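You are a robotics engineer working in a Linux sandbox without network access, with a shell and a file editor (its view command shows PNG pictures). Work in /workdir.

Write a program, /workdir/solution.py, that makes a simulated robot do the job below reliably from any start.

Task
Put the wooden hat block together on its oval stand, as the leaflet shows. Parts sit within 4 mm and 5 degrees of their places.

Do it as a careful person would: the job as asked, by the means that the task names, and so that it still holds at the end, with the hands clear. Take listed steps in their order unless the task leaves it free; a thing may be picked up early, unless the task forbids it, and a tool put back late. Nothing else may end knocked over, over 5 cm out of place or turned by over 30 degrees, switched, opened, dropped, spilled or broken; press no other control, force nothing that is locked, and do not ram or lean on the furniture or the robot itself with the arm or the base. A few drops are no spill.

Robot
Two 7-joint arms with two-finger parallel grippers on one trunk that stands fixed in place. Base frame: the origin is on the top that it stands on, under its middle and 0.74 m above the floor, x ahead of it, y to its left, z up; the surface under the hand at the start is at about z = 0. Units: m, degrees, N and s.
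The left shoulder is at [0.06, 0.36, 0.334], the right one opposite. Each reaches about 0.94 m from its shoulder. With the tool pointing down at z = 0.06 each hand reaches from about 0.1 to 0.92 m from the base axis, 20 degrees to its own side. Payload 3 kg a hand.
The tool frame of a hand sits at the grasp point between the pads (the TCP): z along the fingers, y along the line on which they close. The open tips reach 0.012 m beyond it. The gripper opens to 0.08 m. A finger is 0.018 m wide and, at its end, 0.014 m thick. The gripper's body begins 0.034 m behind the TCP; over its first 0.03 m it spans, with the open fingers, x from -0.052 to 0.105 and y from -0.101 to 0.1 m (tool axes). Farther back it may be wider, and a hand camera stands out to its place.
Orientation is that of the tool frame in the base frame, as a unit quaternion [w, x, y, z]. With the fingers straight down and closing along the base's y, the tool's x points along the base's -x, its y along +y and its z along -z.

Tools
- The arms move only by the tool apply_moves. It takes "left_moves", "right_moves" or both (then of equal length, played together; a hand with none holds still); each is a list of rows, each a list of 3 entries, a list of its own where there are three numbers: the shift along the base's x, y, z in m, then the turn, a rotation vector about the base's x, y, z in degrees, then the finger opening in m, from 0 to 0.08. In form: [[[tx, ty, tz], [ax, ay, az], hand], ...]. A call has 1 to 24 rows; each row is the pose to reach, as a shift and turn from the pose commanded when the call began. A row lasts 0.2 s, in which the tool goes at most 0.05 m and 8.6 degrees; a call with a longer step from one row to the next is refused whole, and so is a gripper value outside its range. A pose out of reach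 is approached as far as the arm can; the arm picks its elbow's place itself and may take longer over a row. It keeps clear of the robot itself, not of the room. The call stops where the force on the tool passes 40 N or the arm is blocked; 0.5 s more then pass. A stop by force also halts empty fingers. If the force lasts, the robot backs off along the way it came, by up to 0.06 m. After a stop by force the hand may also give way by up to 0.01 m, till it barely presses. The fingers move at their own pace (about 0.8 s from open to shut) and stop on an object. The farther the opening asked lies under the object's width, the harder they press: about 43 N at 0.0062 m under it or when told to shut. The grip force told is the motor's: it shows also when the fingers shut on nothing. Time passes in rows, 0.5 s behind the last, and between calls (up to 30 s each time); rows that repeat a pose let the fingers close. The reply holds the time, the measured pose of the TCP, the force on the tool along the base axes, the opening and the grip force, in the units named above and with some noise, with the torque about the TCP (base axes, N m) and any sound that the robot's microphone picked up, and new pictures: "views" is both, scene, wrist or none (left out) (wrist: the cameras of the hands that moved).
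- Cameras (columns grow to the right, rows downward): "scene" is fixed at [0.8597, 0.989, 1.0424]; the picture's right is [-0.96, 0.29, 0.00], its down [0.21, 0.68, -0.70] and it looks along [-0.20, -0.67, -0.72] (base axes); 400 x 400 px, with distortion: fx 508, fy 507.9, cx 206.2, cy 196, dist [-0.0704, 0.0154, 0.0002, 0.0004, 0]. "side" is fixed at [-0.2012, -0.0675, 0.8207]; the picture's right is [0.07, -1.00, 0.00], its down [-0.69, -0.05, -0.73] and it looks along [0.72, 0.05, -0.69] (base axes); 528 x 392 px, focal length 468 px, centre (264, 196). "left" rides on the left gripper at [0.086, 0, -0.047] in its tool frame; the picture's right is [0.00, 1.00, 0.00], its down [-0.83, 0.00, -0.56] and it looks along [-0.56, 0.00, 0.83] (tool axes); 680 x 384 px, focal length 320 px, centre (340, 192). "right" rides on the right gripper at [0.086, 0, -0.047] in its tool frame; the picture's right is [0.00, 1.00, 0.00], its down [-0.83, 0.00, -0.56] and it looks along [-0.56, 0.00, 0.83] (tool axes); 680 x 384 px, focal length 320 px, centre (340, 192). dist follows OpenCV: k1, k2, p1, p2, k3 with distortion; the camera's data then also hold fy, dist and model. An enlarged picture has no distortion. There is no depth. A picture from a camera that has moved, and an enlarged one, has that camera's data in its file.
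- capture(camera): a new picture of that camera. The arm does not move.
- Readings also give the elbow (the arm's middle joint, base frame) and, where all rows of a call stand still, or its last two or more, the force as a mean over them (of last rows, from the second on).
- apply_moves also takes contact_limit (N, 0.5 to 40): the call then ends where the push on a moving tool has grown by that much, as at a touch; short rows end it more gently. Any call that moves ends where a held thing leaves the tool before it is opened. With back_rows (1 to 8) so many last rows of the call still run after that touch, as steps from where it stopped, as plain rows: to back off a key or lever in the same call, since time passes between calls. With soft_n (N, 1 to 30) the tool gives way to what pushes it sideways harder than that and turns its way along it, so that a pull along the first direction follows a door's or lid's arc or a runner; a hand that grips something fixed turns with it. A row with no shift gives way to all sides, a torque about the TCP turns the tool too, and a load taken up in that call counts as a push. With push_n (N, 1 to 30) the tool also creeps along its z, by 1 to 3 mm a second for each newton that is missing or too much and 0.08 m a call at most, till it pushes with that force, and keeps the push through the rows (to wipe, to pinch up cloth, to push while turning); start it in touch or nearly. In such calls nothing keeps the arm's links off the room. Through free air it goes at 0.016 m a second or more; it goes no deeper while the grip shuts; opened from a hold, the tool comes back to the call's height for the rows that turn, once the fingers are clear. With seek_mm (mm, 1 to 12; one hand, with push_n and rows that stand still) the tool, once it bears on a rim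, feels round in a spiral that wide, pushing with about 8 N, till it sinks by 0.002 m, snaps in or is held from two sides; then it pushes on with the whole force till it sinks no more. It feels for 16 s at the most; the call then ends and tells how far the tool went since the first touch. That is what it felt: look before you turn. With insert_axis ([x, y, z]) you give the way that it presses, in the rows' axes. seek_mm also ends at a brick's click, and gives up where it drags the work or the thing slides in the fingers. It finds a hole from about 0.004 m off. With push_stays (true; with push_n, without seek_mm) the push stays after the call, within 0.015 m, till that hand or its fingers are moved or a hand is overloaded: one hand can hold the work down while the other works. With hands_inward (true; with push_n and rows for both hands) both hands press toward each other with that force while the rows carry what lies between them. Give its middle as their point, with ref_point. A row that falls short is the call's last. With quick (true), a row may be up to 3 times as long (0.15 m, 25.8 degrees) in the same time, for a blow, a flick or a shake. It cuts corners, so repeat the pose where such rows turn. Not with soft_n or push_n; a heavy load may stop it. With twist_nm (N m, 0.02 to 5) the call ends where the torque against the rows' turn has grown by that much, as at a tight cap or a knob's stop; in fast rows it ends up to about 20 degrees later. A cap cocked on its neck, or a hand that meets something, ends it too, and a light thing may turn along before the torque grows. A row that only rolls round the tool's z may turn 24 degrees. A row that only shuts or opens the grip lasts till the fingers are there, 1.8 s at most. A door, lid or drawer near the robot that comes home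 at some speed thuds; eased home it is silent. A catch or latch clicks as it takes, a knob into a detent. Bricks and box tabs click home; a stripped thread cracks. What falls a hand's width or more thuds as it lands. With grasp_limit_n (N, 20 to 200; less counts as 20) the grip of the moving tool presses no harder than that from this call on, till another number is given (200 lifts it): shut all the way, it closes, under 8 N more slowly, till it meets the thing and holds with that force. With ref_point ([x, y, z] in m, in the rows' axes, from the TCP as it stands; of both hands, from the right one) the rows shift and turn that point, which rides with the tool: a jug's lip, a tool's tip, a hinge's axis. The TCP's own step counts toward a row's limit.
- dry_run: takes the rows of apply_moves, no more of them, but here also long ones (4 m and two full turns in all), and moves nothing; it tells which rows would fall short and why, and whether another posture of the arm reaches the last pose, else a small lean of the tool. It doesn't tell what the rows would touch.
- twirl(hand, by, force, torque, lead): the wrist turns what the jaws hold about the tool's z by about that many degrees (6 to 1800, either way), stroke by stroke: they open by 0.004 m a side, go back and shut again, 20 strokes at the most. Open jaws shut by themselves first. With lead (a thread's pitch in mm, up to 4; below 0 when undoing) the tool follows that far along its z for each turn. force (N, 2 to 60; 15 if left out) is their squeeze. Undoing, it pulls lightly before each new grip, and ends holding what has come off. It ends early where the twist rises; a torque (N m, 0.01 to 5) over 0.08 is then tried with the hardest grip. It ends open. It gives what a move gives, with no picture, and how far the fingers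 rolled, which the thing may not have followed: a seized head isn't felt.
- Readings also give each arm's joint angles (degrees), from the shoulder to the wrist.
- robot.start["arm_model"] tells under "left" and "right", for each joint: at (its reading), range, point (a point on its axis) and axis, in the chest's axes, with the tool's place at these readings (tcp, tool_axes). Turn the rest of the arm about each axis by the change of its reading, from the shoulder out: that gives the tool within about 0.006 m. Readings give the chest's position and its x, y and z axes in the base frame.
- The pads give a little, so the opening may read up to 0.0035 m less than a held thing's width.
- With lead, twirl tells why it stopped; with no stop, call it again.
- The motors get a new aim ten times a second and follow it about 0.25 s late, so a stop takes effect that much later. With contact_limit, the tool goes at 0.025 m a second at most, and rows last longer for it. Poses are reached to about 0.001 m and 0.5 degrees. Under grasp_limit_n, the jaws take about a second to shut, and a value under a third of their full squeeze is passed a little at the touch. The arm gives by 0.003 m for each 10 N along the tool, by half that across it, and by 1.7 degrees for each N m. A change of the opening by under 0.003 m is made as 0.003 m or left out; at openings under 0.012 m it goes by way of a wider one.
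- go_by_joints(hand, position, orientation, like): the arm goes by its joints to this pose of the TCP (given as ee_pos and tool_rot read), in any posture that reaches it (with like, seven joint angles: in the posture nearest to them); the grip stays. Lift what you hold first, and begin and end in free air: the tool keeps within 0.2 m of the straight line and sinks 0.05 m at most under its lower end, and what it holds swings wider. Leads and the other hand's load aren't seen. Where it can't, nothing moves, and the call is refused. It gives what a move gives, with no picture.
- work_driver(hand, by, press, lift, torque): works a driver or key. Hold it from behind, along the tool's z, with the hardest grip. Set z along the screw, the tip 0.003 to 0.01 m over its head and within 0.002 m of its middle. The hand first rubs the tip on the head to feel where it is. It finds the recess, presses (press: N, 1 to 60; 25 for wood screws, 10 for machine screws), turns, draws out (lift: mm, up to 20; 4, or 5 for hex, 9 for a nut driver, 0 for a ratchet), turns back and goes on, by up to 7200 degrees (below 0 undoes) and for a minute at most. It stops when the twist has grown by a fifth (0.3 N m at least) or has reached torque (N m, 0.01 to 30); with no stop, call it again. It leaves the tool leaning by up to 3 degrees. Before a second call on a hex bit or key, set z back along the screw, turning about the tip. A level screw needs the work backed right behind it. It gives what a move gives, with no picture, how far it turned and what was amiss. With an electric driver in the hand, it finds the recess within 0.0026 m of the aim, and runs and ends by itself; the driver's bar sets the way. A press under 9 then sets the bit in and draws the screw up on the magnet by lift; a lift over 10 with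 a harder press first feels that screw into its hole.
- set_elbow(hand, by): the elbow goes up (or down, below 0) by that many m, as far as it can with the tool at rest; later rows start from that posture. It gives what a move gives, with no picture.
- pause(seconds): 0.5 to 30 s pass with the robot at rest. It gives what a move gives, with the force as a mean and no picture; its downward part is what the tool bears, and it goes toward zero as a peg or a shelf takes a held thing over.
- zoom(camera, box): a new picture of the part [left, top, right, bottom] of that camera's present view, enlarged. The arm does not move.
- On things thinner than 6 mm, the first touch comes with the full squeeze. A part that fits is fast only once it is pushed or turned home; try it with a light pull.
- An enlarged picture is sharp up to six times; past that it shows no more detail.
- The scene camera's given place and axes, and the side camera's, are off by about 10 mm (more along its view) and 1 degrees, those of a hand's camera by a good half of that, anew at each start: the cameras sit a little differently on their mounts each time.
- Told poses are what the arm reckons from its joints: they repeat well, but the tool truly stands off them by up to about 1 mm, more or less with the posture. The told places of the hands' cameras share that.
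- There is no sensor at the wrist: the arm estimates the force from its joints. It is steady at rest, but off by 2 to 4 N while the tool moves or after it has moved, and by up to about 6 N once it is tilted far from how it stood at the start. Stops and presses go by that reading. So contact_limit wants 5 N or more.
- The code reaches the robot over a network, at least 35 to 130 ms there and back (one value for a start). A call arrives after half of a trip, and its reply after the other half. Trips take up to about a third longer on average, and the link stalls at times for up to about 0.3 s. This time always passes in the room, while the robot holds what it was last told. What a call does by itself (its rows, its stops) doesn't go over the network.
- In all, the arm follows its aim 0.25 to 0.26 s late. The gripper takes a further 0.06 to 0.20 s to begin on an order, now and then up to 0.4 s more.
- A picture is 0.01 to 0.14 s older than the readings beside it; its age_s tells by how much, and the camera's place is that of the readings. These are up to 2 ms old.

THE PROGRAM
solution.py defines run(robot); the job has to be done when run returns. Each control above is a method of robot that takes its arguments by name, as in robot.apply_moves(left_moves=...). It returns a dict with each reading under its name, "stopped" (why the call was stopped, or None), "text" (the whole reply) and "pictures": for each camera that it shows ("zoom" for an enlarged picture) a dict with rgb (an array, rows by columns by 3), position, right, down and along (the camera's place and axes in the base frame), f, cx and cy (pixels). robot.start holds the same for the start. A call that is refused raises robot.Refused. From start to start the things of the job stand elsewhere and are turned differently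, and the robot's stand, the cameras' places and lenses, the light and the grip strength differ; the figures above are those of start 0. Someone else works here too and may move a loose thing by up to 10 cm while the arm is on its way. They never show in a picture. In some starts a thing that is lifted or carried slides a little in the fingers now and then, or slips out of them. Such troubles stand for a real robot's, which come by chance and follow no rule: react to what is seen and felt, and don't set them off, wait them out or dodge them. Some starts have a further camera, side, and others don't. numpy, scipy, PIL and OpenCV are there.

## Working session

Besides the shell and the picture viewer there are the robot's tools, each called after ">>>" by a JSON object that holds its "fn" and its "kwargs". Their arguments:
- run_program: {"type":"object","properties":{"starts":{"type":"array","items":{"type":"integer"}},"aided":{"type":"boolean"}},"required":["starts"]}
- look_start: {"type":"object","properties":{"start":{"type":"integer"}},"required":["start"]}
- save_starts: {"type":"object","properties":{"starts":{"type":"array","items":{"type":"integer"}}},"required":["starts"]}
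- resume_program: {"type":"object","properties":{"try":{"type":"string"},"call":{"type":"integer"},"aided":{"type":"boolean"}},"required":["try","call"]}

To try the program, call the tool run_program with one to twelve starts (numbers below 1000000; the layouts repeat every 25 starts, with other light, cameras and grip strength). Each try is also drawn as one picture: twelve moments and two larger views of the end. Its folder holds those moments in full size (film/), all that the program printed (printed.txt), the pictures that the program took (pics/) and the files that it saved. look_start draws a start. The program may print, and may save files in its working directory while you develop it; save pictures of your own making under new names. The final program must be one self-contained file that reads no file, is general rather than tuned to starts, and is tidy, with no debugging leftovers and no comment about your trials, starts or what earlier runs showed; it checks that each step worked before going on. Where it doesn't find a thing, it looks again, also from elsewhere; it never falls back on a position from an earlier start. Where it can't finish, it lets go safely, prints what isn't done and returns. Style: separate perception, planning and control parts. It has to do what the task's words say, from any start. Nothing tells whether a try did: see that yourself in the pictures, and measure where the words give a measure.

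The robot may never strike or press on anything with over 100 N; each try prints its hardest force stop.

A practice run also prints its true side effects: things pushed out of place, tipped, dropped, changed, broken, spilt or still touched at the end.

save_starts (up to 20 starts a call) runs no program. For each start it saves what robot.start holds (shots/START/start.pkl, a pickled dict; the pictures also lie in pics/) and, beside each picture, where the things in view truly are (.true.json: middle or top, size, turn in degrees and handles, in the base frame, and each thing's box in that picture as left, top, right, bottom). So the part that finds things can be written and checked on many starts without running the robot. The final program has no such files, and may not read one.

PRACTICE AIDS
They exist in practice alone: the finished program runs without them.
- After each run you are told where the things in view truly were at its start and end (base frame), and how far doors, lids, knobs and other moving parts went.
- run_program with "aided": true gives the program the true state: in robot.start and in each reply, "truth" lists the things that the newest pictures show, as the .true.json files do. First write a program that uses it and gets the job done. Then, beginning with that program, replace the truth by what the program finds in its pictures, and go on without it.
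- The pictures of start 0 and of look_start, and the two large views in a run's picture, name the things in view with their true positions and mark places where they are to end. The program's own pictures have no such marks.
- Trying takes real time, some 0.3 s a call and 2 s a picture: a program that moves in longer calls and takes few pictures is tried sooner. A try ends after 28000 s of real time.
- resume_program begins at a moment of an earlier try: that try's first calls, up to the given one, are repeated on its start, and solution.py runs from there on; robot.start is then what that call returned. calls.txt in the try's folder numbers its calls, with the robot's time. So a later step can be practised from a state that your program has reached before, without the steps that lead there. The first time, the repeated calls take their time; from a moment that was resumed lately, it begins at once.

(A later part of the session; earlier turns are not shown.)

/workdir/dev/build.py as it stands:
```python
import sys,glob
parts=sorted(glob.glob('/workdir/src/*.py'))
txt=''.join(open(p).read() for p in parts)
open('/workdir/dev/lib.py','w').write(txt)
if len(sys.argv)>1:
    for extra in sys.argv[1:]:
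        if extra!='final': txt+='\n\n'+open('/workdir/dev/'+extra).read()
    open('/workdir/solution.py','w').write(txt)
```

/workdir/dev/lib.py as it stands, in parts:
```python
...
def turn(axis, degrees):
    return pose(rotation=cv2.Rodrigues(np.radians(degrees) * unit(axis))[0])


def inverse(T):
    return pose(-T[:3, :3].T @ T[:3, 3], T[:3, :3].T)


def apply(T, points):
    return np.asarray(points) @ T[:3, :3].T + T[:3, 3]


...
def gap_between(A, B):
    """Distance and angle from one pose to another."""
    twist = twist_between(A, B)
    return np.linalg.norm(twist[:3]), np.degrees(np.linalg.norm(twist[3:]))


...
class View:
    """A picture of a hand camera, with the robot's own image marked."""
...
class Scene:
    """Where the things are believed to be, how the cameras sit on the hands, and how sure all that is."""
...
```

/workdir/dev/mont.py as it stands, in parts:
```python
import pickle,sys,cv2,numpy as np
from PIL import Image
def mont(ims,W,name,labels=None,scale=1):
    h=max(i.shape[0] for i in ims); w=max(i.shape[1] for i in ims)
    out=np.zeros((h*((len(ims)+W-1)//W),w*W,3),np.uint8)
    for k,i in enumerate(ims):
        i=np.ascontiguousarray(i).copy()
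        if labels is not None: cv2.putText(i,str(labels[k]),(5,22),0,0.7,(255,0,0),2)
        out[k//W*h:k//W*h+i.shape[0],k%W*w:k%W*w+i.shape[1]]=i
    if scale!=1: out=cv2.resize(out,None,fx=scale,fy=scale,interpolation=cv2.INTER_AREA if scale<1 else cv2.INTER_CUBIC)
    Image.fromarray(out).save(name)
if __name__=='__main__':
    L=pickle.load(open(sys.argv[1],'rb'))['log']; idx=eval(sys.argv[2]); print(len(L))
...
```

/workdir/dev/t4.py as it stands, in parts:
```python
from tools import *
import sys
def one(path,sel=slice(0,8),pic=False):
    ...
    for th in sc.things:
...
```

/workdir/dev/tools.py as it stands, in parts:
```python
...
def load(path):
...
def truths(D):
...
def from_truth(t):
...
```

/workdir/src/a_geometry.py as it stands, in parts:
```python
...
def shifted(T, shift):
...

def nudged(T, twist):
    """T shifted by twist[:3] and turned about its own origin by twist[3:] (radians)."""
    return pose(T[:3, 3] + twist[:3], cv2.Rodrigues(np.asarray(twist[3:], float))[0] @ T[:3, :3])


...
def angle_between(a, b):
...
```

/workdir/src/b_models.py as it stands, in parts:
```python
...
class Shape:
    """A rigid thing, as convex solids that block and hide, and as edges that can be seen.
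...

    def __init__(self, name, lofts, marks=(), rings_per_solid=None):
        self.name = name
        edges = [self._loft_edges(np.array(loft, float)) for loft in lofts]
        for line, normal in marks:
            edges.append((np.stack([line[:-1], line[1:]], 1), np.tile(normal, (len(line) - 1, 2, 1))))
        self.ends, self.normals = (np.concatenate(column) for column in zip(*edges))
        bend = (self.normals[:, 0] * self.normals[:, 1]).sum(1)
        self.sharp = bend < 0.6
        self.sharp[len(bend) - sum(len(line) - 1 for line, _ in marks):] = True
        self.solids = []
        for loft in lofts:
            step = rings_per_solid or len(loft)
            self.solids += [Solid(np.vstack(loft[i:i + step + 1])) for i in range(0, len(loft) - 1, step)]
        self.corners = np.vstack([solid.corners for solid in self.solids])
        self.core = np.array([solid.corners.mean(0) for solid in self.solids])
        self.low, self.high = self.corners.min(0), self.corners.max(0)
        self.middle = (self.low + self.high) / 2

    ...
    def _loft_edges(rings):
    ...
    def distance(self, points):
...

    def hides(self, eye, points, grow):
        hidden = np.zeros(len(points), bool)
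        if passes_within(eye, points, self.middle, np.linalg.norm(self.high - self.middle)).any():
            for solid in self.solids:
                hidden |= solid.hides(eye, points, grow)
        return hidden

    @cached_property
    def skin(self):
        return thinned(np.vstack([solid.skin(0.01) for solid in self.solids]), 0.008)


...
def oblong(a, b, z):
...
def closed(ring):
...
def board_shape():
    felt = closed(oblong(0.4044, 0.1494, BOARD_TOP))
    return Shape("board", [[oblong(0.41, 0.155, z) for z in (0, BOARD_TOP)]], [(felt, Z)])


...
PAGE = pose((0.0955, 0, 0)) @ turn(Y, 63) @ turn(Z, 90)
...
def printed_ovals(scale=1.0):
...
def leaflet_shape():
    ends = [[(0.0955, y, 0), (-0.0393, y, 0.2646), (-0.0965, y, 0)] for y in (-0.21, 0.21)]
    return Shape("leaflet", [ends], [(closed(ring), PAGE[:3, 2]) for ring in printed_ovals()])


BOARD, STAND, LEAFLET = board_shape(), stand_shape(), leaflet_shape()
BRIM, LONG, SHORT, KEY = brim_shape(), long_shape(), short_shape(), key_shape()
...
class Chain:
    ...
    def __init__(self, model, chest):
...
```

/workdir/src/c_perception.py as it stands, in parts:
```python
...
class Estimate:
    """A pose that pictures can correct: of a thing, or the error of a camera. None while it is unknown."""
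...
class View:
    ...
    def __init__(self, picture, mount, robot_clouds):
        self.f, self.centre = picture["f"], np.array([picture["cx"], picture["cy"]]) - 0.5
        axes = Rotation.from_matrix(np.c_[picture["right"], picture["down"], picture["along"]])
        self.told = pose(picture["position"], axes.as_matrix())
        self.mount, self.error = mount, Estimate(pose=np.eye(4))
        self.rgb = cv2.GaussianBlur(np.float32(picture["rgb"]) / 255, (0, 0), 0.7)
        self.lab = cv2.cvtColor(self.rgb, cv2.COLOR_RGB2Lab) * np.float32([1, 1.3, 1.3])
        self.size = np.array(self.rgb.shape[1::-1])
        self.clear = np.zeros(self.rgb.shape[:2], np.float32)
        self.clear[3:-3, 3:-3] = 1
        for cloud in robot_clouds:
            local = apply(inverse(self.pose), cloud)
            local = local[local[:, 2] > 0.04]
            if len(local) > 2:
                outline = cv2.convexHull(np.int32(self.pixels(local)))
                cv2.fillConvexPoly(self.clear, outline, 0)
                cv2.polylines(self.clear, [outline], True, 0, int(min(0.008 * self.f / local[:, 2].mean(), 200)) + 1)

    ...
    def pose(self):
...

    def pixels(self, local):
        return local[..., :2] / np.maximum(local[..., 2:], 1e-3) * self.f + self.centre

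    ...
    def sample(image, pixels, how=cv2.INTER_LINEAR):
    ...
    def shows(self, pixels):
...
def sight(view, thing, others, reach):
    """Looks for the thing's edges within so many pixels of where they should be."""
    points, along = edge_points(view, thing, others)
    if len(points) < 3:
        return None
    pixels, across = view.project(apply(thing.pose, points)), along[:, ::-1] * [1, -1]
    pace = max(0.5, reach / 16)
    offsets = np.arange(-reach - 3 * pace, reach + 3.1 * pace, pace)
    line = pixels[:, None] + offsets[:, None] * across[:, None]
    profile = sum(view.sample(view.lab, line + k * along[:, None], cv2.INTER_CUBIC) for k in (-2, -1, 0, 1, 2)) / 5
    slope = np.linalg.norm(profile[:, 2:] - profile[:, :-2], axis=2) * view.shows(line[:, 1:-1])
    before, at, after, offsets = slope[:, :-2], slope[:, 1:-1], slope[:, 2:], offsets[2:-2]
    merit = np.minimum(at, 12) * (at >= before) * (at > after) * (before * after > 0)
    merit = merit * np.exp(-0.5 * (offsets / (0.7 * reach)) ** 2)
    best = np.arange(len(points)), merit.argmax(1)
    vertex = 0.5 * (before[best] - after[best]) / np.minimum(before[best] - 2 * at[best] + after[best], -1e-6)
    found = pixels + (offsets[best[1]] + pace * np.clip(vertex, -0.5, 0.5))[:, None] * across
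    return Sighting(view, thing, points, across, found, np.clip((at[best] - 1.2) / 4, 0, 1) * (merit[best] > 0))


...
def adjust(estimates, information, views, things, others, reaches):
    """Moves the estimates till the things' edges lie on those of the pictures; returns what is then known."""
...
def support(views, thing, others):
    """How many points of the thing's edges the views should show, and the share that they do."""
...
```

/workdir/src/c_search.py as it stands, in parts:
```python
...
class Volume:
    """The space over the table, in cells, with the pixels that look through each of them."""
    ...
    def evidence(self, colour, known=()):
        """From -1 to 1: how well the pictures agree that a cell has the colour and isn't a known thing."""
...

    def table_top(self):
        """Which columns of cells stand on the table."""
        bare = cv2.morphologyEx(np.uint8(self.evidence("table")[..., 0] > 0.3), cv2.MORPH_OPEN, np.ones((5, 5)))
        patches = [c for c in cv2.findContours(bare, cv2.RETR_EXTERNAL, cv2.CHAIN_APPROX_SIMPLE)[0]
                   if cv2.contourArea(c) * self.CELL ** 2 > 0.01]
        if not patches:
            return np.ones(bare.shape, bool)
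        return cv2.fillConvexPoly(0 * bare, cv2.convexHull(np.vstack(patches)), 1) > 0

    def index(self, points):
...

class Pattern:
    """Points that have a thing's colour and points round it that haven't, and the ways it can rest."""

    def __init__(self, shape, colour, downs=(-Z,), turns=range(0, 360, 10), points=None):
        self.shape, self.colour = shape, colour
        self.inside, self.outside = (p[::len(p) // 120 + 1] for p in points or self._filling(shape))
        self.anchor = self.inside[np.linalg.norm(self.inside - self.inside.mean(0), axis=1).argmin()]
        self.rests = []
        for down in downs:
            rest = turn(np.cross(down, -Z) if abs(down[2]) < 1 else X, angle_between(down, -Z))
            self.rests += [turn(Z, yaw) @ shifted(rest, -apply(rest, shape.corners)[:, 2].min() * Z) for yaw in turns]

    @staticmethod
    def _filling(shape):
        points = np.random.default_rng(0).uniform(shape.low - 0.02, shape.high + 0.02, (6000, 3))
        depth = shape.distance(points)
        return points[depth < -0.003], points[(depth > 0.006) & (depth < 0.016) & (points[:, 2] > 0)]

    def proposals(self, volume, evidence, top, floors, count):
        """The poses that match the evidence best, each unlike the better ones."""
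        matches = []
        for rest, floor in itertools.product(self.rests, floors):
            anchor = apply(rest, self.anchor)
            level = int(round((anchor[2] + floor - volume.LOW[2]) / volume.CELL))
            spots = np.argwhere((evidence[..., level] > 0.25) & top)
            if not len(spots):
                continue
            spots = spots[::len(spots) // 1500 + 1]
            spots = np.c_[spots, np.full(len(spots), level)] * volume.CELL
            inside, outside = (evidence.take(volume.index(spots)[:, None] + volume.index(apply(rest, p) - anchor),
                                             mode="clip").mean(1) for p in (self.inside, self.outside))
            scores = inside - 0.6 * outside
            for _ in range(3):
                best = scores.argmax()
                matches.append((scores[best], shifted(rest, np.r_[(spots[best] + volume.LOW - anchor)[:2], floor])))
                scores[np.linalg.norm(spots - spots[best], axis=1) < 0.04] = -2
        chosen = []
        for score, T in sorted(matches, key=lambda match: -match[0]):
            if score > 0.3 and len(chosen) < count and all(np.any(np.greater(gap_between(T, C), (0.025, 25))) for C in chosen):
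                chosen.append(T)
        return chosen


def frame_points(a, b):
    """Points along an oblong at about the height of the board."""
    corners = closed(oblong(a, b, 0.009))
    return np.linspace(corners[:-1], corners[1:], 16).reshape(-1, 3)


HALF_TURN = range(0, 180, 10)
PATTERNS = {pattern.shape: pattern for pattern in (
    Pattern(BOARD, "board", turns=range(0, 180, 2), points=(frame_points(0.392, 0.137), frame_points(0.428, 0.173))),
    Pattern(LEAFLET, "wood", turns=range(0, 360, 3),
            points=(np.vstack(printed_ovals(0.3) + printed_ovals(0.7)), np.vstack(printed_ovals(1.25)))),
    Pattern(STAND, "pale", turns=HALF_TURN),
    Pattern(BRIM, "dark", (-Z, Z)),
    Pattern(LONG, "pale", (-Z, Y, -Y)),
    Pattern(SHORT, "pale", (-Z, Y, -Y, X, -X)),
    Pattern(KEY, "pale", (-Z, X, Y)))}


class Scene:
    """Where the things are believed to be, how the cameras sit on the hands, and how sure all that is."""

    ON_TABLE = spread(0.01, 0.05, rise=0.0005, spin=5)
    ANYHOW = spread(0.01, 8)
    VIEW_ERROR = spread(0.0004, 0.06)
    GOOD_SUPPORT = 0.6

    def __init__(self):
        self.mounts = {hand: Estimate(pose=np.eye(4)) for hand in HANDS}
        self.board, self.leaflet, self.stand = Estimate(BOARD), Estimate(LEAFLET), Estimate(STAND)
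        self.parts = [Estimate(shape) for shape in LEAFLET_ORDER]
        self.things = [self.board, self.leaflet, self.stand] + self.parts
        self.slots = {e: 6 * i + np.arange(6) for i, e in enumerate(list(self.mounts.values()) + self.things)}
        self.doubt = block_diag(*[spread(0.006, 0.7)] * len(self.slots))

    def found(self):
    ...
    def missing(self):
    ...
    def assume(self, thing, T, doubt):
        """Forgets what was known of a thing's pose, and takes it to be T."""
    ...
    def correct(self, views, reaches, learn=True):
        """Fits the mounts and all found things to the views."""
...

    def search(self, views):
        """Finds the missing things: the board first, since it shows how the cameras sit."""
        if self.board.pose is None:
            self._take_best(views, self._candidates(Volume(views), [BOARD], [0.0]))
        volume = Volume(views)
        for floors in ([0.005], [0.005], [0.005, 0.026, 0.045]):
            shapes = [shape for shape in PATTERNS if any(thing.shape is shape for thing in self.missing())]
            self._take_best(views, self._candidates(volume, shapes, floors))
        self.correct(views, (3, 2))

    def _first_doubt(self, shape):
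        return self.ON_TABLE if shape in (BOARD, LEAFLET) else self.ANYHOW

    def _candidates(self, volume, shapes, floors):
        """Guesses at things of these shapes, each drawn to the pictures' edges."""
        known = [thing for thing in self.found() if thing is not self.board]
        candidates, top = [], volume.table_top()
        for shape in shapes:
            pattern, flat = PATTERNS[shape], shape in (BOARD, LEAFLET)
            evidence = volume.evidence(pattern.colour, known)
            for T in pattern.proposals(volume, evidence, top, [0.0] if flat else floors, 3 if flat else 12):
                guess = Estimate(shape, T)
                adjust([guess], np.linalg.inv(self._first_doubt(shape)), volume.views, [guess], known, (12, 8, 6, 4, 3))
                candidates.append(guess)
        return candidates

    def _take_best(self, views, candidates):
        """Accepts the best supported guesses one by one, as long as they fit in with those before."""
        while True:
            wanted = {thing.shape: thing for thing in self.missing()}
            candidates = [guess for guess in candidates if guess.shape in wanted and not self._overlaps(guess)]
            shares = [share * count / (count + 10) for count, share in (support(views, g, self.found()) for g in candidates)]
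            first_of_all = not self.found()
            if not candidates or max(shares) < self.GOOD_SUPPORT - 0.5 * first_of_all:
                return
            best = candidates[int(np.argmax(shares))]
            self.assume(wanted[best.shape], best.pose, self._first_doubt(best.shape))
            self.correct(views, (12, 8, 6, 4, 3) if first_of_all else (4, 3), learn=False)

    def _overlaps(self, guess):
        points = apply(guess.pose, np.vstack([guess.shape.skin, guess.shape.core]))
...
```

View /workdir/v/m.png

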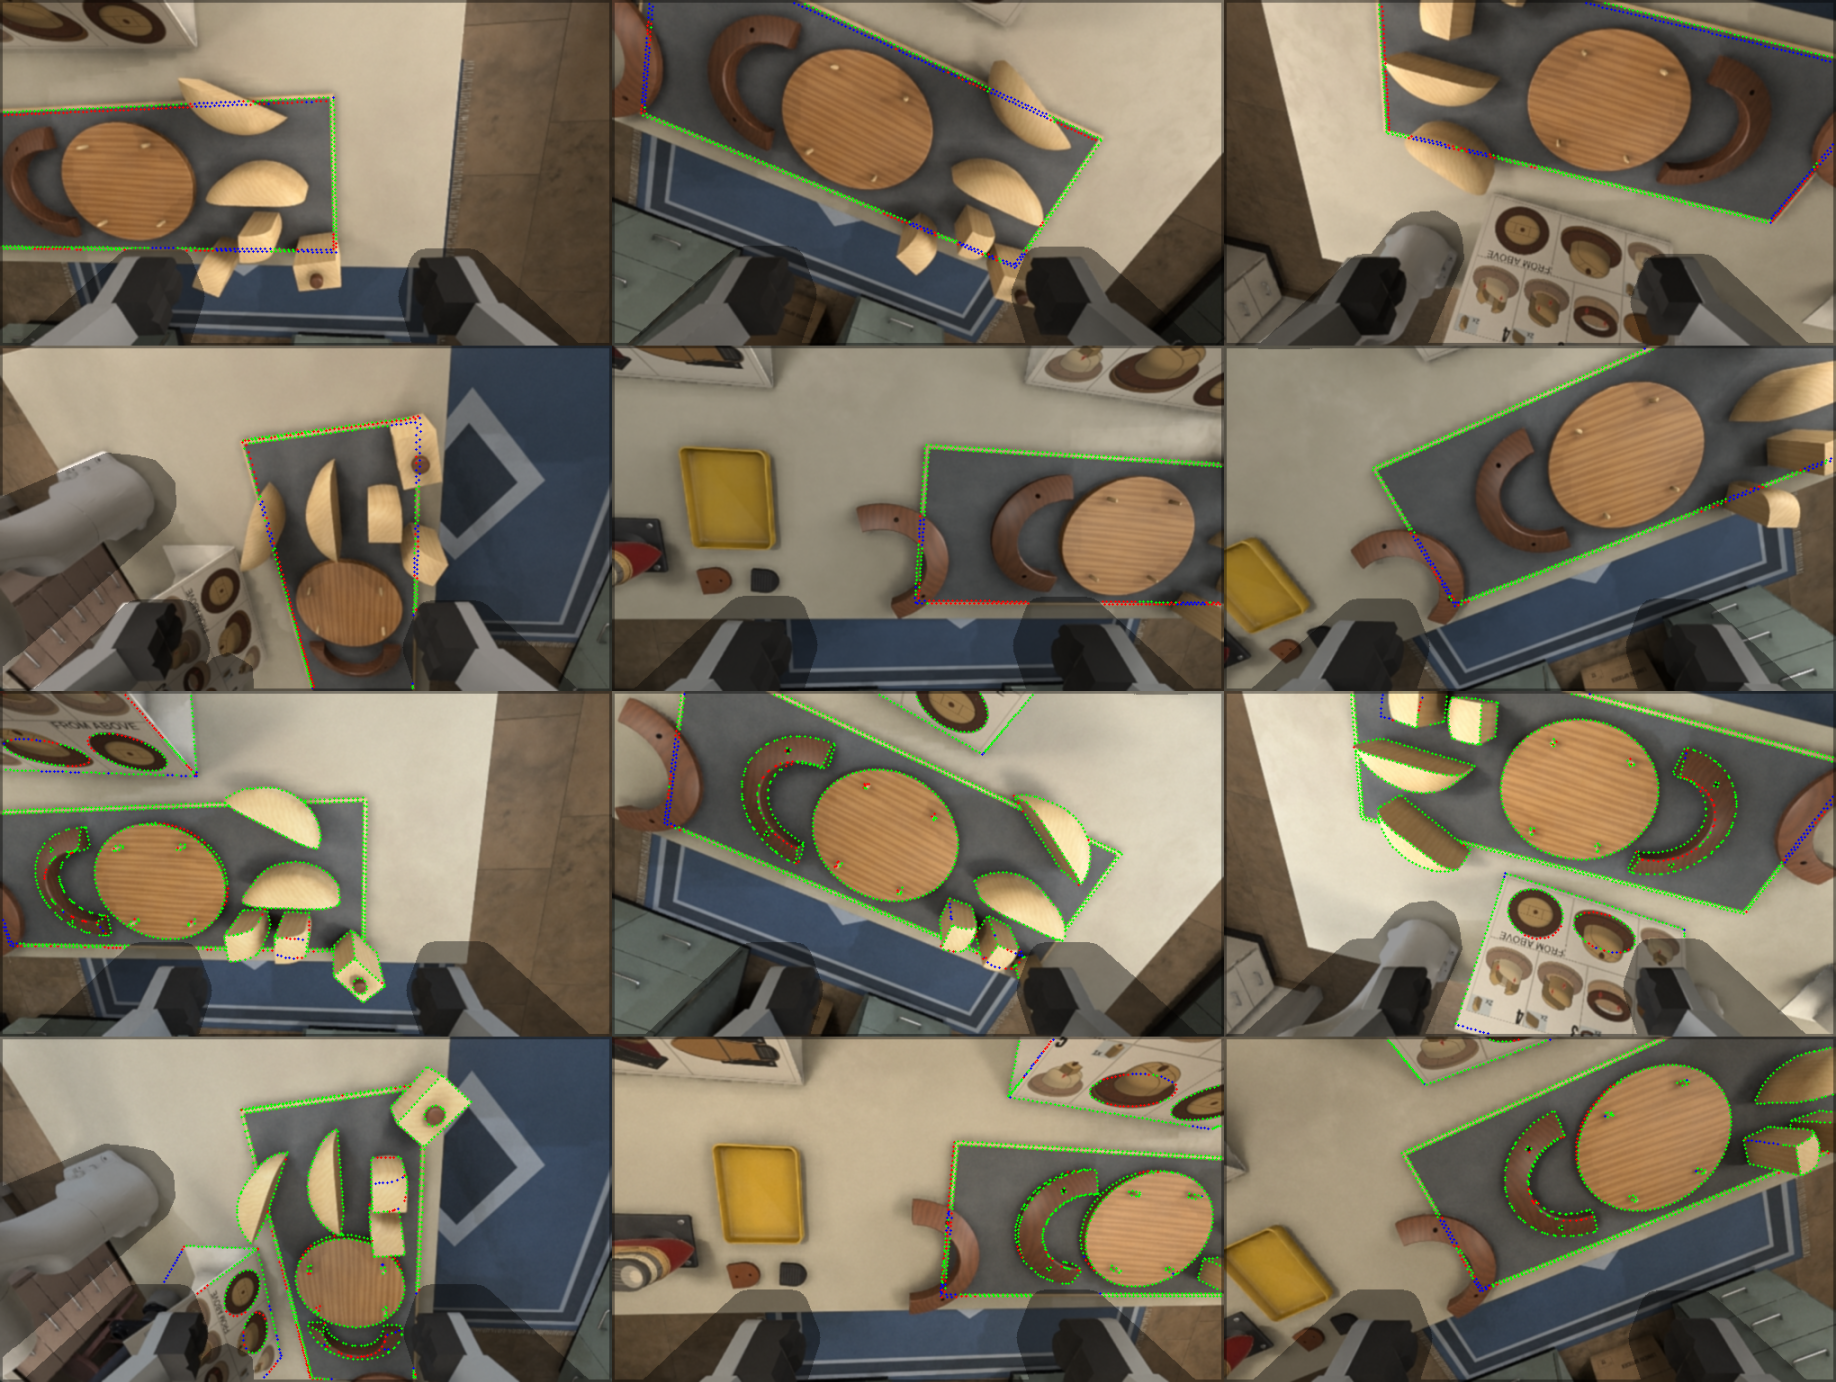

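```bash
cd /workdir; python - <<'E'
s=open('src/c_perception.py').read()
a=s.index('    pace = max(0.5, reach / 16)'); b=s.index('    best = np.arange(len(points))')
s=s[:a]+'''    pace = max(0.5, reach / 7)
    offsets = np.arange(-reach - 3 * pace, reach + 3.1 * pace, pace)
    line = pixels[:, None] + offsets[:, None] * across[:, None]
    image = view.blurred(round(pace, 1))
    profile = sum(view.sample(image, line + k * along[:, None], cv2.INTER_CUBIC) for k in (-2, -1, 0, 1, 2)) / 5
    slope = np.linalg.norm(profile[:, 2:] - profile[:, :-2], axis=2) * view.shows(line[:, 1:-1])
    before, at, after, offsets = slope[:, :-2], slope[:, 1:-1], slope[:, 2:], offsets[2:-2]
    merit = np.minimum(at, 24 * pace) * (at >= before) * (at > after) * (before * after > 0)
    merit = merit * np.exp(-0.5 * (offsets / (0.7 * reach)) ** 2)
'''+s[b:]
s=s.replace('''        self.rgb = cv2.GaussianBlur(np.float32(picture["rgb"]) / 255, (0, 0), 0.7)
        self.lab = cv2.cvtColor(self.rgb, cv2.COLOR_RGB2Lab) * np.float32([1, 1.3, 1.3])
''','''        self.rgb = cv2.GaussianBlur(np.float32(picture["rgb"]) / 255, (0, 0), 0.7)
        self.levels = {0.5: cv2.cvtColor(self.rgb, cv2.COLOR_RGB2Lab) * np.float32([1, 1.3, 1.3])}
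''')
s=s.replace('''    def pixels(self, local):''','''    def blurred(self, pace):
        """The picture in Lab colours, smooth enough to be sampled every so many pixels."""
        if pace not in self.levels:
            self.levels[pace] = cv2.GaussianBlur(self.levels[0.5], (0, 0), 1.4 * np.sqrt(pace ** 2 - 0.25))
        return self.levels[pace]

    def pixels(self, local):''')
open('src/c_perception.py','w').write(s)
s=open('src/c_search.py').read()
a=s.index('    def search(self, views):')
s=s[:a]+'''    def search(self, views):
        """Finds the missing things: the board first, since it shows how the cameras sit."""
        if self.board.pose is None:
            guesses = self._guesses(Volume(views), [BOARD], [0.0])
            if not guesses:
                return
            self._accept(self.board, max(guesses, key=lambda guess: self._merit(views, guess)), views, self.COARSE)
        volume = Volume(views)
        for floors, needed in (([0.005], 0.7), ([0.005], 0.65), ([0.005, 0.026, 0.045], 0.6)):
            shapes = [shape for shape in PATTERNS if any(thing.shape is shape for thing in self.missing())]
            self._accept_best(views, self._guesses(volume, shapes, floors), needed)
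        self.correct(views, (3, 2))

    def _first_doubt(self, shape):
        return self.ON_TABLE if shape in (BOARD, LEAFLET) else self.ANYHOW

    def _guess(self, views, shape, T):
        """A thing of that shape, drawn from T to the pictures' edges."""
        guess = Estimate(shape, T)
        adjust([guess], np.linalg.inv(self._first_doubt(shape)), views, [guess], self.found(), self.COARSE)
        return guess

    def _guesses(self, volume, shapes, floors):
        known = [thing for thing in self.found() if thing is not self.board]
        guesses, top = [], volume.table_top() if shapes else None
        for shape in shapes:
            pattern, flat = PATTERNS[shape], shape in (BOARD, LEAFLET)
            proposals = pattern.proposals(volume, volume.evidence(pattern.colour, known), top, [0.0] if flat else floors)
            guesses += [self._guess(volume.views, shape, T) for T in proposals]
        return guesses

    def _merit(self, views, guess):
        """The share of a guess's edges that the pictures show; nothing where it runs into another thing."""
        points = apply(guess.pose, np.vstack([guess.shape.skin, guess.shape.core]))
        depths = [thing.shape.distance(apply(inverse(thing.pose), points)).min() for thing in self.found()]
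        if min(depths + [points[:, 2].min()]) < -0.005:
            return 0.0
        count, share = support(views, guess, self.found())
        return share * count / (count + 10)

    def _accept_best(self, views, guesses, needed):
        """Accepts guesses one by one, the best first, after comparing it with its own turned twins."""
        while True:
            wanted = {thing.shape: thing for thing in self.missing()}
            merits = {guess: self._merit(views, guess) for guess in guesses if guess.shape in wanted}
            guesses = [guess for guess, merit in merits.items() if merit > 0.4]
            if not guesses:
                return
            first = max(guesses, key=merits.get)
            guesses.remove(first)
            middle = pose(apply(first.pose, first.shape.middle))
            twins = [self._guess(views, first.shape, middle @ turn(Z, yaw) @ inverse(middle) @ first.pose)
                     for yaw in ((0, 90, 180, 270) if first.shape in (SHORT, KEY) else (0, 180))]
            merits.update({twin: self._merit(views, twin) for twin in twins})
            best = max([first] + twins, key=merits.get)
            if merits[best] > needed:
                self._accept(wanted[best.shape], best, views, (5, 3))

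    def _accept(self, thing, guess, views, reaches):
        self.assume(thing, guess.pose, self._first_doubt(thing.shape))
        self.correct(views, reaches, learn=False)
'''
s=s.replace("    GOOD_SUPPORT = 0.6\n","    COARSE = (14, 14, 10, 7, 5, 3)\n")
s=s.replace("def proposals(self, volume, evidence, top, floors, count):","def proposals(self, volume, evidence, top, floors):")
s=s.replace("len(chosen) < count","len(chosen) < self.count")
s=s.replace("turns=range(0, 360, 10), points=None):\n        self.shape, self.colour = shape, colour","turns=range(0, 360, 10), points=None):\n        self.shape, self.colour, self.count = shape, colour, min(2 + 3 * len(downs), 12)")
open('src/c_search.py','w').write(s)
s=open('src/b_models.py').read()
s=s.replace("for ring in printed_ovals()])","for ring in printed_ovals()[::2]])")
open('src/b_models.py','w').write(s)
E
python dev/build.py; cd dev; export OMP_NUM_THREADS=1 OPENBLAS_NUM_THREADS=1; time python t4.py '011_start*'
```

```text
1_start0 16s bo 64 99|le 73 99|st 87 1|br 82 1|br 81 2|lo 96 1|lo 98 0|sh 91 1|sh 95 1|ke 84 1 t89|
1_start1 29s bo 91 2|le MISSING|st 89 2|br 79 2|br 85 2|lo MISSING|lo 95 3|sh 88 4|sh 91 3|ke 91 3|
_start10 26s bo 94 4|le 74 99|st 88 2|br 83 2|br 84 2|lo 96 1|lo 97 2|sh 87 2|sh 91 2|ke 92 2|
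_start11 15s bo 84 1|le MISSING|st 87 4|br 80 3|br 82 3|lo 95 5|lo 95 4 t8|sh 78 4|sh 92 4|ke 82 4|
1_start2 22s bo 51 4|le MISSING|st MISSING|br MISSING|br MISSING|lo MISSING|lo MISSING|sh MISSING|sh MISSING|ke MISSING|
1_start3 14s bo 92 4|le 70 1|st 88 2|br 81 2|br 83 2|lo 94 2|lo 89 3 t8|sh 90 2|sh 88 2|ke 90 2 t15|
1_start4 25s bo 83 4|le 71 99|st 88 1|br 83 1|br 84 1|lo 94 2|lo 98 2|sh MISSING|sh 94 1|ke MISSING|
1_start5 24s bo 66 3|le 71 99|st 88 6|br 84 7|br 81 7|lo 95 7|lo 94 6|sh MISSING|sh MISSING|ke MISSING|
1_start6 27s bo 92 2|le 72 99|st 88 0|br 83 0|br 80 1|lo 96 2|lo 93 1 t7|sh 86 1|sh 90 1|ke 90 1|
1_start7 25s bo 91 3|le 69 2|st 86 1|br 84 2|br 85 1|lo 97 0|lo 95 1|sh MISSING|sh 88 1|ke MISSING|
1_start8 23s bo 95 2|le 71 99|st 89 1|br 87 1|br 86 1|lo 95 1|lo 93 2 t89|sh 93 1|sh 91 1|ke 89 1|
1_start9 26s bo 91 1|le 65 2|st 86 1|br 84 1 t5|br 83 1|lo 96 2|lo 96 2|sh 93 2|sh 91 2|ke MISSING|
real	2m19.367s
user	4m18.677s
sys	0m3.595s
```

```bash
cd /workdir; python - <<'E'
s=open('src/b_models.py').read()
s=s.replace('''    def __init__(self, name, lofts, marks=(), rings_per_solid=None):
        self.name = name
        edges = [self._loft_edges(np.array(loft, float)) for loft in lofts]
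''','''    def __init__(self, name, lofts, marks=(), rings_per_solid=None, marks_only=False):
        self.name = name
        edges = [] if marks_only else [self._loft_edges(np.array(loft, float)) for loft in lofts]
''')
s=s.replace("[(felt, Z)])","[(felt, Z)], marks_only=True)")
s=s.replace('''    return Shape("leaflet", [ends], [(closed(ring), PAGE[:3, 2]) for ring in printed_ovals()[::2]])''','''    lines = printed_ovals()[::2] + [apply(PAGE, oblong(0.21, 0.1485, 0) + 0.1485 * Y)]
    return Shape("leaflet", [ends], [(closed(line), PAGE[:3, 2]) for line in lines], marks_only=True)''')
open('src/b_models.py','w').write(s)
E
python dev/build.py; cd dev; cat > t6.py <<'E'
from tools import *
import sys
s=int(sys.argv[1]); names=sys.argv[2].split(',')
D,shots=load(f'../runs/011_start{s}/rec.pkl'); sc=Scene()
views=[View(x['pic'],sc.mounts[x['cam']],x['clouds']) for x in shots[:8]]
tr=[e for t_ in truths(D) if (e:=from_truth(t_))]
g0=Scene._guess
def g(self,views,shape,T):
    r=g0(self,views,shape,T)
    if shape.name[:2] in names:
        def d(T): return min([(round(np.linalg.norm(apply(e.pose,shape.middle)-apply(T,shape.middle))*1e3),round(gap_between(e.pose,T)[1])) for e in tr if e.shape is shape]+[(999,0)])
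        print(shape.name[:2],T[:3,3].round(2),d(T),'->',d(r.pose),round(self._merit(views,r),2),round(support(views,r,self.found())[1],2),end=' | ')
    return r
Scene._guess=g
a0=Scene._accept
def a(self,thing,guess,views,reaches):
    a0(self,thing,guess,views,reaches); print('\nACCEPT',thing.shape.name,round(support(views,thing,self.found())[1],2))
Scene._accept=a
sc.search(views)
E
python t6.py 4 bo,sh 2>&1 | cut -c1-1100
```

```text
bo [ 0.53 -0.03  0.  ] (3, 1) -> (3, 0) 0.59 0.59 | bo [ 0.53 -0.07  0.  ] (40, 1) -> (30, 0) 0.48 0.48 | bo [ 0.57 -0.02  0.  ] (43, 5) -> (31, 4) 0.17 0.17 | bo [0.53 0.01 0.  ] (39, 1) -> (37, 0) 0.45 0.45 | bo [ 0.54 -0.43  0.  ] (400, 1) -> (396, 0) 0.44 0.44 | 
ACCEPT board 0.79
sh [0.65 0.17 0.  ] (7, 173) -> (15, 178) 0.0 0.5 | sh [0.65 0.17 0.  ] (7, 93) -> (3, 89) 0.6 0.62 | sh [0.65 0.17 0.  ] (8, 77) -> (2, 87) 0.5 0.52 | sh [0.39 0.24 0.03] (273, 128) -> (277, 141) 0.0 0.19 | sh [0.65 0.18 0.  ] (10, 3) -> (1, 1) 0.81 0.83 | sh [0.51 0.22 0.03] (167, 113) -> (161, 136) 0.21 0.22 | sh [0.38 0.19 0.03] (263, 108) -> (269, 118) 0.0 0.24 | sh [0.69 0.27 0.  ] (8, 165) -> (13, 177) 0.4 0.41 | sh [0.37 0.18 0.03] (268, 164) -> (266, 169) 0.32 0.33 | sh [0.39 0.24 0.03] (272, 171) -> (270, 170) 0.0 0.17 | sh [0.52 0.27 0.03] (142, 90) -> (139, 84) 0.25 0.26 | sh [0.65 0.17 0.  ] (8, 157) -> (15, 180) 0.48 0.5 | 
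ACCEPT long crown piece 0.97

ACCEPT long crown piece 0.95
sh [0.65 0.17 0.01] (1, 1) -> (1, 1) 0.91 0.93 | sh [0.65 0.17 0.01] (1, 91) -> (3, 90) 0.58 0.59 | sh [0.65 0.17 0.01] (1, 179) -> (4, 179) 0.6 0.62 | sh [0.65 0.17 0.01] (1, 89) -> (3, 90) 0.65 0.67 | 
ACCEPT short crown piece 0.94

ACCEPT stand 0.88

ACCEPT brim half 0.84

ACCEPT brim half 0.83

ACCEPT leaflet 0.76
sh [0.68 0.27 0.  ] (8, 5) -> (2, 0) 0.86 0.9 | sh [0.69 0.27 0.  ] (13, 165) -> (13, 179) 0.0 0.45 | sh [0.69 0.27 0.  ] (13, 135) -> (14, 132) 0.3 0.31 | sh [0.68 0.27 0.  ] (9, 25) -> (2, 1) 0.86 0.9 | sh [0.69 0.27 0.  ] (12, 85) -> (5, 91) 0.52 0.54 | sh [0.69 0.27 0.  ] (12, 165) -> (10, 173) 0.39 0.41 | sh [0.66 0.39 0.03] (127, 112) -> (128, 112) 0.23 0.24 | sh [0.69 0.27 0.  ] (10, 105) -> (4, 91) 0.57 0.59 | sh [0.68 0.27 0.  ] (11, 55) -> (9, 74) 0.0 0.33 | sh [0.69 0.27 0.  ] (11, 135) -> (16, 151) 0.31 0.32 | sh [0.58 0.35 0.03] (130, 112) -> (126, 116) 0.0 0.21 | sh [0.69 0.27 0.  ] (8, 35) -> (2, 1) 0.85 0.89 | 
ACCEPT key piece 0.94
sh [0.69 0.26 0.01] (2, 1) -> (2, 0) 0.86 0.9 | sh [0.69 0.26 0.01] (2, 90) -> (3, 89) 0.57 0.59 | sh [0.69 0.26 0.01] (2, 180) -> (11, 179) 0.0 0.45 | sh [0.69 0.26 0.01] (2, 90) -> (5, 91) 0.52 0.54 | 
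ACCEPT short crown piece 0.9
```

```bash
cd /workdir; python - <<'E'
s=open('src/c_search.py').read()
a=s.index('class Pattern:'); b=s.index('def frame_points')
s=s[:a]+'''class Pattern:
    """Points that have a thing's colour and points round it that haven't, and the ways it can rest.

    Colour alone can't tell a pose from its twins, which are turned about the vertical by so many degrees.
    """

    def __init__(self, shape, colour, downs=(-Z,), twins=(0,), yaws=range(0, 360, 10), points=None):
        self.shape, self.colour, self.twins, self.yaws = shape, colour, twins, yaws
        self.inside, self.outside = (p[::len(p) // 120 + 1] for p in points or self._filling(shape))
        self.anchor = self.inside[np.linalg.norm(self.inside - self.inside.mean(0), axis=1).argmin()]
        rests = [turn(np.cross(down, -Z) if abs(down[2]) < 1 else X, angle_between(down, -Z)) for down in downs]
        self.rests = [shifted(rest, -apply(rest, shape.corners)[:, 2].min() * Z) for rest in rests]

    @staticmethod
    def _filling(shape):
        points = np.random.default_rng(0).uniform(shape.low - 0.02, shape.high + 0.02, (6000, 3))
        depth = shape.distance(points)
        return points[depth < -0.003], points[(depth > 0.006) & (depth < 0.016) & (points[:, 2] > 0)]

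    def _matches(self, volume, evidence, top, rest):
        """Scores and poses of the best few places for the thing in one way of resting."""
        level = int(round((apply(rest, self.anchor)[2] - volume.LOW[2]) / volume.CELL))
        spots = np.argwhere((evidence[..., level] > 0.25) & top)
        spots = spots[::len(spots) // 2500 + 1]
        spots = np.c_[spots, np.full(len(spots), level)] * volume.CELL
        poses = [turn(Z, yaw) @ rest for yaw in self.yaws]

        def mean(T, points):
            offsets = volume.index((points - self.anchor) @ T[:3, :3].T)
            return evidence.take(volume.index(spots)[:, None] + offsets, mode="clip").mean(1)

        scores = np.array([mean(T, self.inside) - 0.6 * mean(T, self.outside) for T in poses])
        for _ in range(3 if len(spots) else 0):
            yaw, spot = np.unravel_index(scores.argmax(), scores.shape)
            shift = (spots[spot] + volume.LOW - apply(poses[yaw], self.anchor)) * [1, 1, 0]
            yield scores[yaw, spot], shifted(poses[yaw], shift)
            scores[:, np.linalg.norm(spots - spots[spot], axis=1) < 0.04] = -2

    def proposals(self, volume, evidence, top, floors):
        matches = [match for rest in self.rests for floor in floors
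                   for match in self._matches(volume, evidence, top, shifted(rest, floor * Z))]
        matches = sorted((match for match in matches if match[0] > 0.25), key=lambda match: -match[0])
        return [spun(T, apply(T, self.shape.middle), yaw) for _, T in matches[:4 + len(floors)] for yaw in self.twins]


'''+s[b:]
a=s.index('HALF_TURN ='); b=s.index('class Scene:')
s=s[:a]+'''PATTERNS = {pattern.shape: pattern for pattern in (
    Pattern(BOARD, "board", yaws=range(0, 180, 2), points=(frame_points(0.392, 0.137), frame_points(0.428, 0.173))),
    Pattern(LEAFLET, "wood", yaws=range(0, 360, 3),
            points=(np.vstack(printed_ovals(0.3) + printed_ovals(0.7)), np.vstack(printed_ovals(1.25)))),
    Pattern(STAND, "pale", yaws=range(0, 180, 10)),
    Pattern(BRIM, "dark", (-Z, Z)),
    Pattern(LONG, "pale", (-Z, Y, -Y), twins=(0, 180)),
    Pattern(SHORT, "pale", (-Z, Y, -Y, X, -X), twins=(0, 90, 180, 270)),
    Pattern(KEY, "pale", (-Z, X, Y), twins=(0, 90, 180, 270)))}


'''+s[b:]
a=s.index('        for floors, needed in'); b=s.index('        self.correct(views, (3, 2))')
s=s[:a]+'''        for floors, needed in (([0.005], 0.7), ([0.005], 0.65), ([0.005, 0.026, 0.045], 0.6)):
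            for shapes in ((STAND, BRIM), (LONG, LEAFLET), (KEY, SHORT)):
                shapes = [shape for shape in shapes if any(thing.shape is shape for thing in self.missing())]
                self._accept_best(views, self._guesses(volume, shapes, floors), needed)
'''+s[b:]
a=s.index('    def _accept_best'); b=s.index('    def _accept(')
s=s[:a]+'''    def _accept_best(self, views, guesses, needed):
        """Accepts guesses one by one, the best first, each judged among the things accepted before."""
        while True:
            wanted = {thing.shape: thing for thing in self.missing()}
            merits = {guess: self._merit(views, guess) for guess in guesses if guess.shape in wanted}
            if max(merits.values(), default=0) < needed - 0.1 * (LEAFLET in wanted and len(wanted) == 1):
                return
            best = max(merits, key=merits.get)
            guesses = [guess for guess, merit in merits.items() if merit > 0.4 and guess is not best]
            self._accept(wanted[best.shape], best, views, (7, 5, 3))

'''+s[b:]
s=s.replace(" - 0.1 * (LEAFLET in wanted and len(wanted) == 1)","")
s=s.replace('''        guesses, top = [], volume.table_top() if shapes else None
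''','''        guesses = []
''').replace("volume.evidence(pattern.colour, known), top, [0.0]","volume.evidence(pattern.colour, known), [0.0]")
s=s.replace("volume, evidence, top, ","volume, evidence, ").replace("> 0.25) & top)","> 0.25) & volume.table_top)").replace("    def table_top(self):","    @cached_property\n    def table_top(self):")
open('src/c_search.py','w').write(s)
s=open('src/a_geometry.py').read()
s=s.replace('''def nudged(T''','''def spun(T, centre, degrees, axis=Z):
    """T turned about an axis through the centre."""
    return pose(centre) @ turn(axis, degrees) @ pose(-centre) @ T


def nudged(T''')
open('src/a_geometry.py','w').write(s)
E
python dev/build.py; cd dev; export OMP_NUM_THREADS=1 OPENBLAS_NUM_THREADS=1; time python t4.py '011_start*'
```

```text
1_start0 9s bo 98 3|le 76 99|st 88 1|br 82 2|br 81 2|lo 97 1|lo 98 1|sh 91 1|sh 95 1|ke 85 1 t88|
1_start1 11s bo 98 1|le MISSING|st 88 2|br 79 2|br 85 2|lo MISSING|lo 95 3|sh 88 3|sh 90 3|ke 91 3|
_start10 9s bo 98 3|le 76 99|st 88 2|br 83 2|br 84 2|lo 96 1|lo 97 2|sh 87 1|sh 92 2|ke 92 2|
_start11 9s bo 97 2|le MISSING|st 86 2|br 80 1|br 82 1|lo 95 2 t8|lo 95 3|sh 78 3|sh 92 2|ke 83 2|
1_start2 8s bo 97 2|le 69 99|st 89 2|br 84 2|br 85 2 t6|lo 91 3|lo 96 3|sh 87 2|sh 96 3|ke 87 2|
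1_start3 9s bo 97 4|le 72 1|st 87 2|br 80 2|br 82 2|lo 90 2 t8|lo 94 2|sh 90 1|sh 88 2|ke 91 2 t15|
1_start4 8s bo 98 3|le 76 99|st 88 1|br 81 2|br 83 2|lo 94 1|lo 98 1|sh 90 2|sh 94 1|ke 94 2|
1_start5 9s bo 98 2|le 80 99|st 90 1|br 81 2|br 84 2|lo 94 1|lo 96 2|sh 94 1|sh 92 2|ke 89 1|
1_start6 8s bo 99 2|le 75 99|st 88 0|br 80 1|br 83 0|lo 92 1 t7|lo 96 1|sh 86 1|sh 91 1|ke 90 1|
1_start7 9s bo 98 3|le 70 2|st 86 1|br 84 1|br 84 2|lo 95 0|lo 97 1|sh 94 1|sh 90 1|ke 92 1|
1_start8 9s bo 98 2|le 73 99|st 89 1|br 86 2|br 88 2|lo 92 2 t89|lo 95 2|sh 91 2|sh 93 2|ke 89 2|
1_start9 11s bo 98 1|le 66 2|st 86 1|br 83 2 t4|br 84 1|lo 95 3|lo 97 2|sh 91 2|sh 94 2|ke 70 18 t94|
real	0m58.877s
user	1m48.104s
sys	0m2.477s
```

```bash
cd /workdir/dev; python t6.py 1 le,lo 2>&1 | grep -v ACCEPT | grep . | cut -c1-900 | head -3;  python t6.py 11 le 2>&1 | grep -v ACCEPT | grep . | cut -c1-500 | head -2; python t6.py 9 ke 2>&1 | grep -v ACCEPT | grep . | cut -c1-1300 | head -1; python t4.py 011_start9
```

```text
lo [0.51 0.27 0.  ] (11, 1) -> (2, 1) 0.93 0.95 | lo [0.51 0.27 0.  ] (11, 179) -> (32, 179) 0.0 0.19 | lo [0.57 0.35 0.  ] (105, 69) -> (115, 80) 0.25 0.26 | lo [0.57 0.35 0.  ] (105, 111) -> (97, 111) 0.0 0.18 | lo [0.52 0.22 0.  ] (38, 179) -> (35, 179) 0.0 0.22 | lo [0.52 0.22 0.  ] (38, 1) -> (2, 1) 0.93 0.95 | lo [0.34 0.22 0.03] (49, 180) -> (39, 176) 0.14 0.14 | lo [0.28 0.14 0.03] (49, 180) -> (45, 179) 0.0 0.16 | lo [ 0.47 -0.75  0.03] (989, 180) -> (999, 0) 0.0 0.47 | lo [ 0.57 -0.73  0.03] (989, 180) -> (999, 0) 0.0 0.56 | le [0.18 0.06 0.  ] (6, 90) -> (2, 89) 0.52 0.52 | le [0.11 0.06 0.  ] (66, 75) -> (66, 75) 0.0 0.0 | le [-0.03 -0.01  0.  ] (225, 93) -> (228, 94) 0.34 0.35 | 
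lo [0.34 0.22 0.03] (49, 180) -> (39, 176) 0.0 0.15 | lo [0.28 0.14 0.03] (49, 180) -> (45, 179) 0.0 0.17 | lo [0.35 0.22 0.  ] (45, 90) -> (45, 87) 0.1 0.1 | lo [0.35 0.22 0.  ] (45, 179) -> (47, 178) 0.25 0.26 | lo [ 0.47 -0.75  0.03] (989, 180) -> (999, 0) 0.0 0.47 | lo [ 0.57 -0.73  0.03] (989, 180) -> (999, 0) 0.0 0.56 | lo [ 0.47 -0.72  0.03] (984, 159) -> (987, 160) 0.0 0.14 | lo [ 0.57 -0.76  0.03] (984, 21) -> (992, 25) 0.0 0.14 | lo [0.29 0.21 0.03] (39, 159) -> (21, 162) 0.0 0.22 | lo [0.39 0.17 0.03] (39, 21) -> (23, 22) 0.23 0.24 | le [0.18 0.06 0.  ] (6, 90) -> (2, 89) 0.52 0.53 | le [0.11 0.06 0.  ] (66, 75) -> (66, 75) 0.0 0.0 | le [-0.03 -0.01  0.  ] (225, 93) -> (228, 94) 0.34 0.35 | lo [0.35 0.22 0.03] (62, 90) -> (71, 97) 0.27 0.28 | lo [0.35 0.22 0.03] (62, 179) -> (62, 178) 0.2 0.2 | lo [0.34 0.22 0.03] (49, 180) -> (39, 176) 0.0 0.15 | lo [0.28 0.14 0.03] (49, 180)
le [ 0.23 -0.02  0.  ] (4, 91) -> (1, 90) 0.48 0.48 | le [0.25 0.16 0.  ] (191, 112) -> (195, 114) 0.1 0.1 | le [0.72 0.42 0.  ] (662, 101) -> (669, 100) 0.12 0.13 | 
le [ 0.23 -0.02  0.  ] (4, 91) -> (1, 91) 0.49 0.49 | le [0.14 0.08 0.  ] (140, 98) -> (140, 98) 0.0 0.0 | le [0.1  0.11 0.  ] (185, 116) -> (185, 116) 0.0 0.0 | 
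ke [0.66 0.27 0.  ] (319, 156) -> (322, 149) 0.0 0.21 | ke [0.66 0.27 0.  ] (319, 103) -> (320, 96) 0.0 0.2 | ke [0.66 0.27 0.  ] (319, 95) -> (320, 93) 0.0 0.21 | ke [0.66 0.27 0.  ] (319, 141) -> (318, 147) 0.0 0.2 | ke [0.62 0.34 0.  ] (240, 130) -> (241, 124) 0.0 0.22 | ke [0.62 0.34 0.  ] (240, 91) -> (240, 90) 0.0 0.26 | ke [0.62 0.34 0.  ] (240, 111) -> (240, 116) 0.22 0.23 | ke [0.62 0.34 0.  ] (240, 169) -> (240, 173) 0.0 0.26 | ke [0.26 0.17 0.  ] (513, 130) -> (518, 133) 0.28 0.29 | ke [0.26 0.17 0.  ] (513, 91) -> (514, 93) 0.29 0.3 | ke [0.26 0.17 0.  ] (513, 111) -> (519, 121) 0.31 0.32 | ke [0.26 0.17 0.  ] (513, 169) -> (514, 168) 0.29 0.3 | ke [0.58 0.6  0.03] (30, 4) -> (18, 4) 0.67 0.7 | ke [0.51 0.55 0.03] (30, 94) -> (24, 92) 0.0 0.27 | ke [0.56 0.48 0.03] (30, 176) -> (27, 179) 0.48 0.5 | ke [0.63 0.53 0.03] (30, 86) -> (24, 91) 0.48 0.51 | ke [ 0.44 -0.69  0.03] (999, 0) -> (999, 0) 0.0 0.31 | ke [ 0.49 -0.62  0.03] (999, 0) -> (999, 0) 0.0 0.35 | ke [ 0.42 -0.57  0.03] (999, 0) -> (999, 0) 0.0 0.39 | ke [ 0.37 -0.64  0.03] (999, 0) -> (999, 0) 0.16 0.16 | 
1_start9 10s bo 98 1|le 66 2|st 86 1|br 83 2 t4|br 84 1|lo 95 3|lo 97 2|sh 91 2|sh 94 2|ke 70 18 t94|
```

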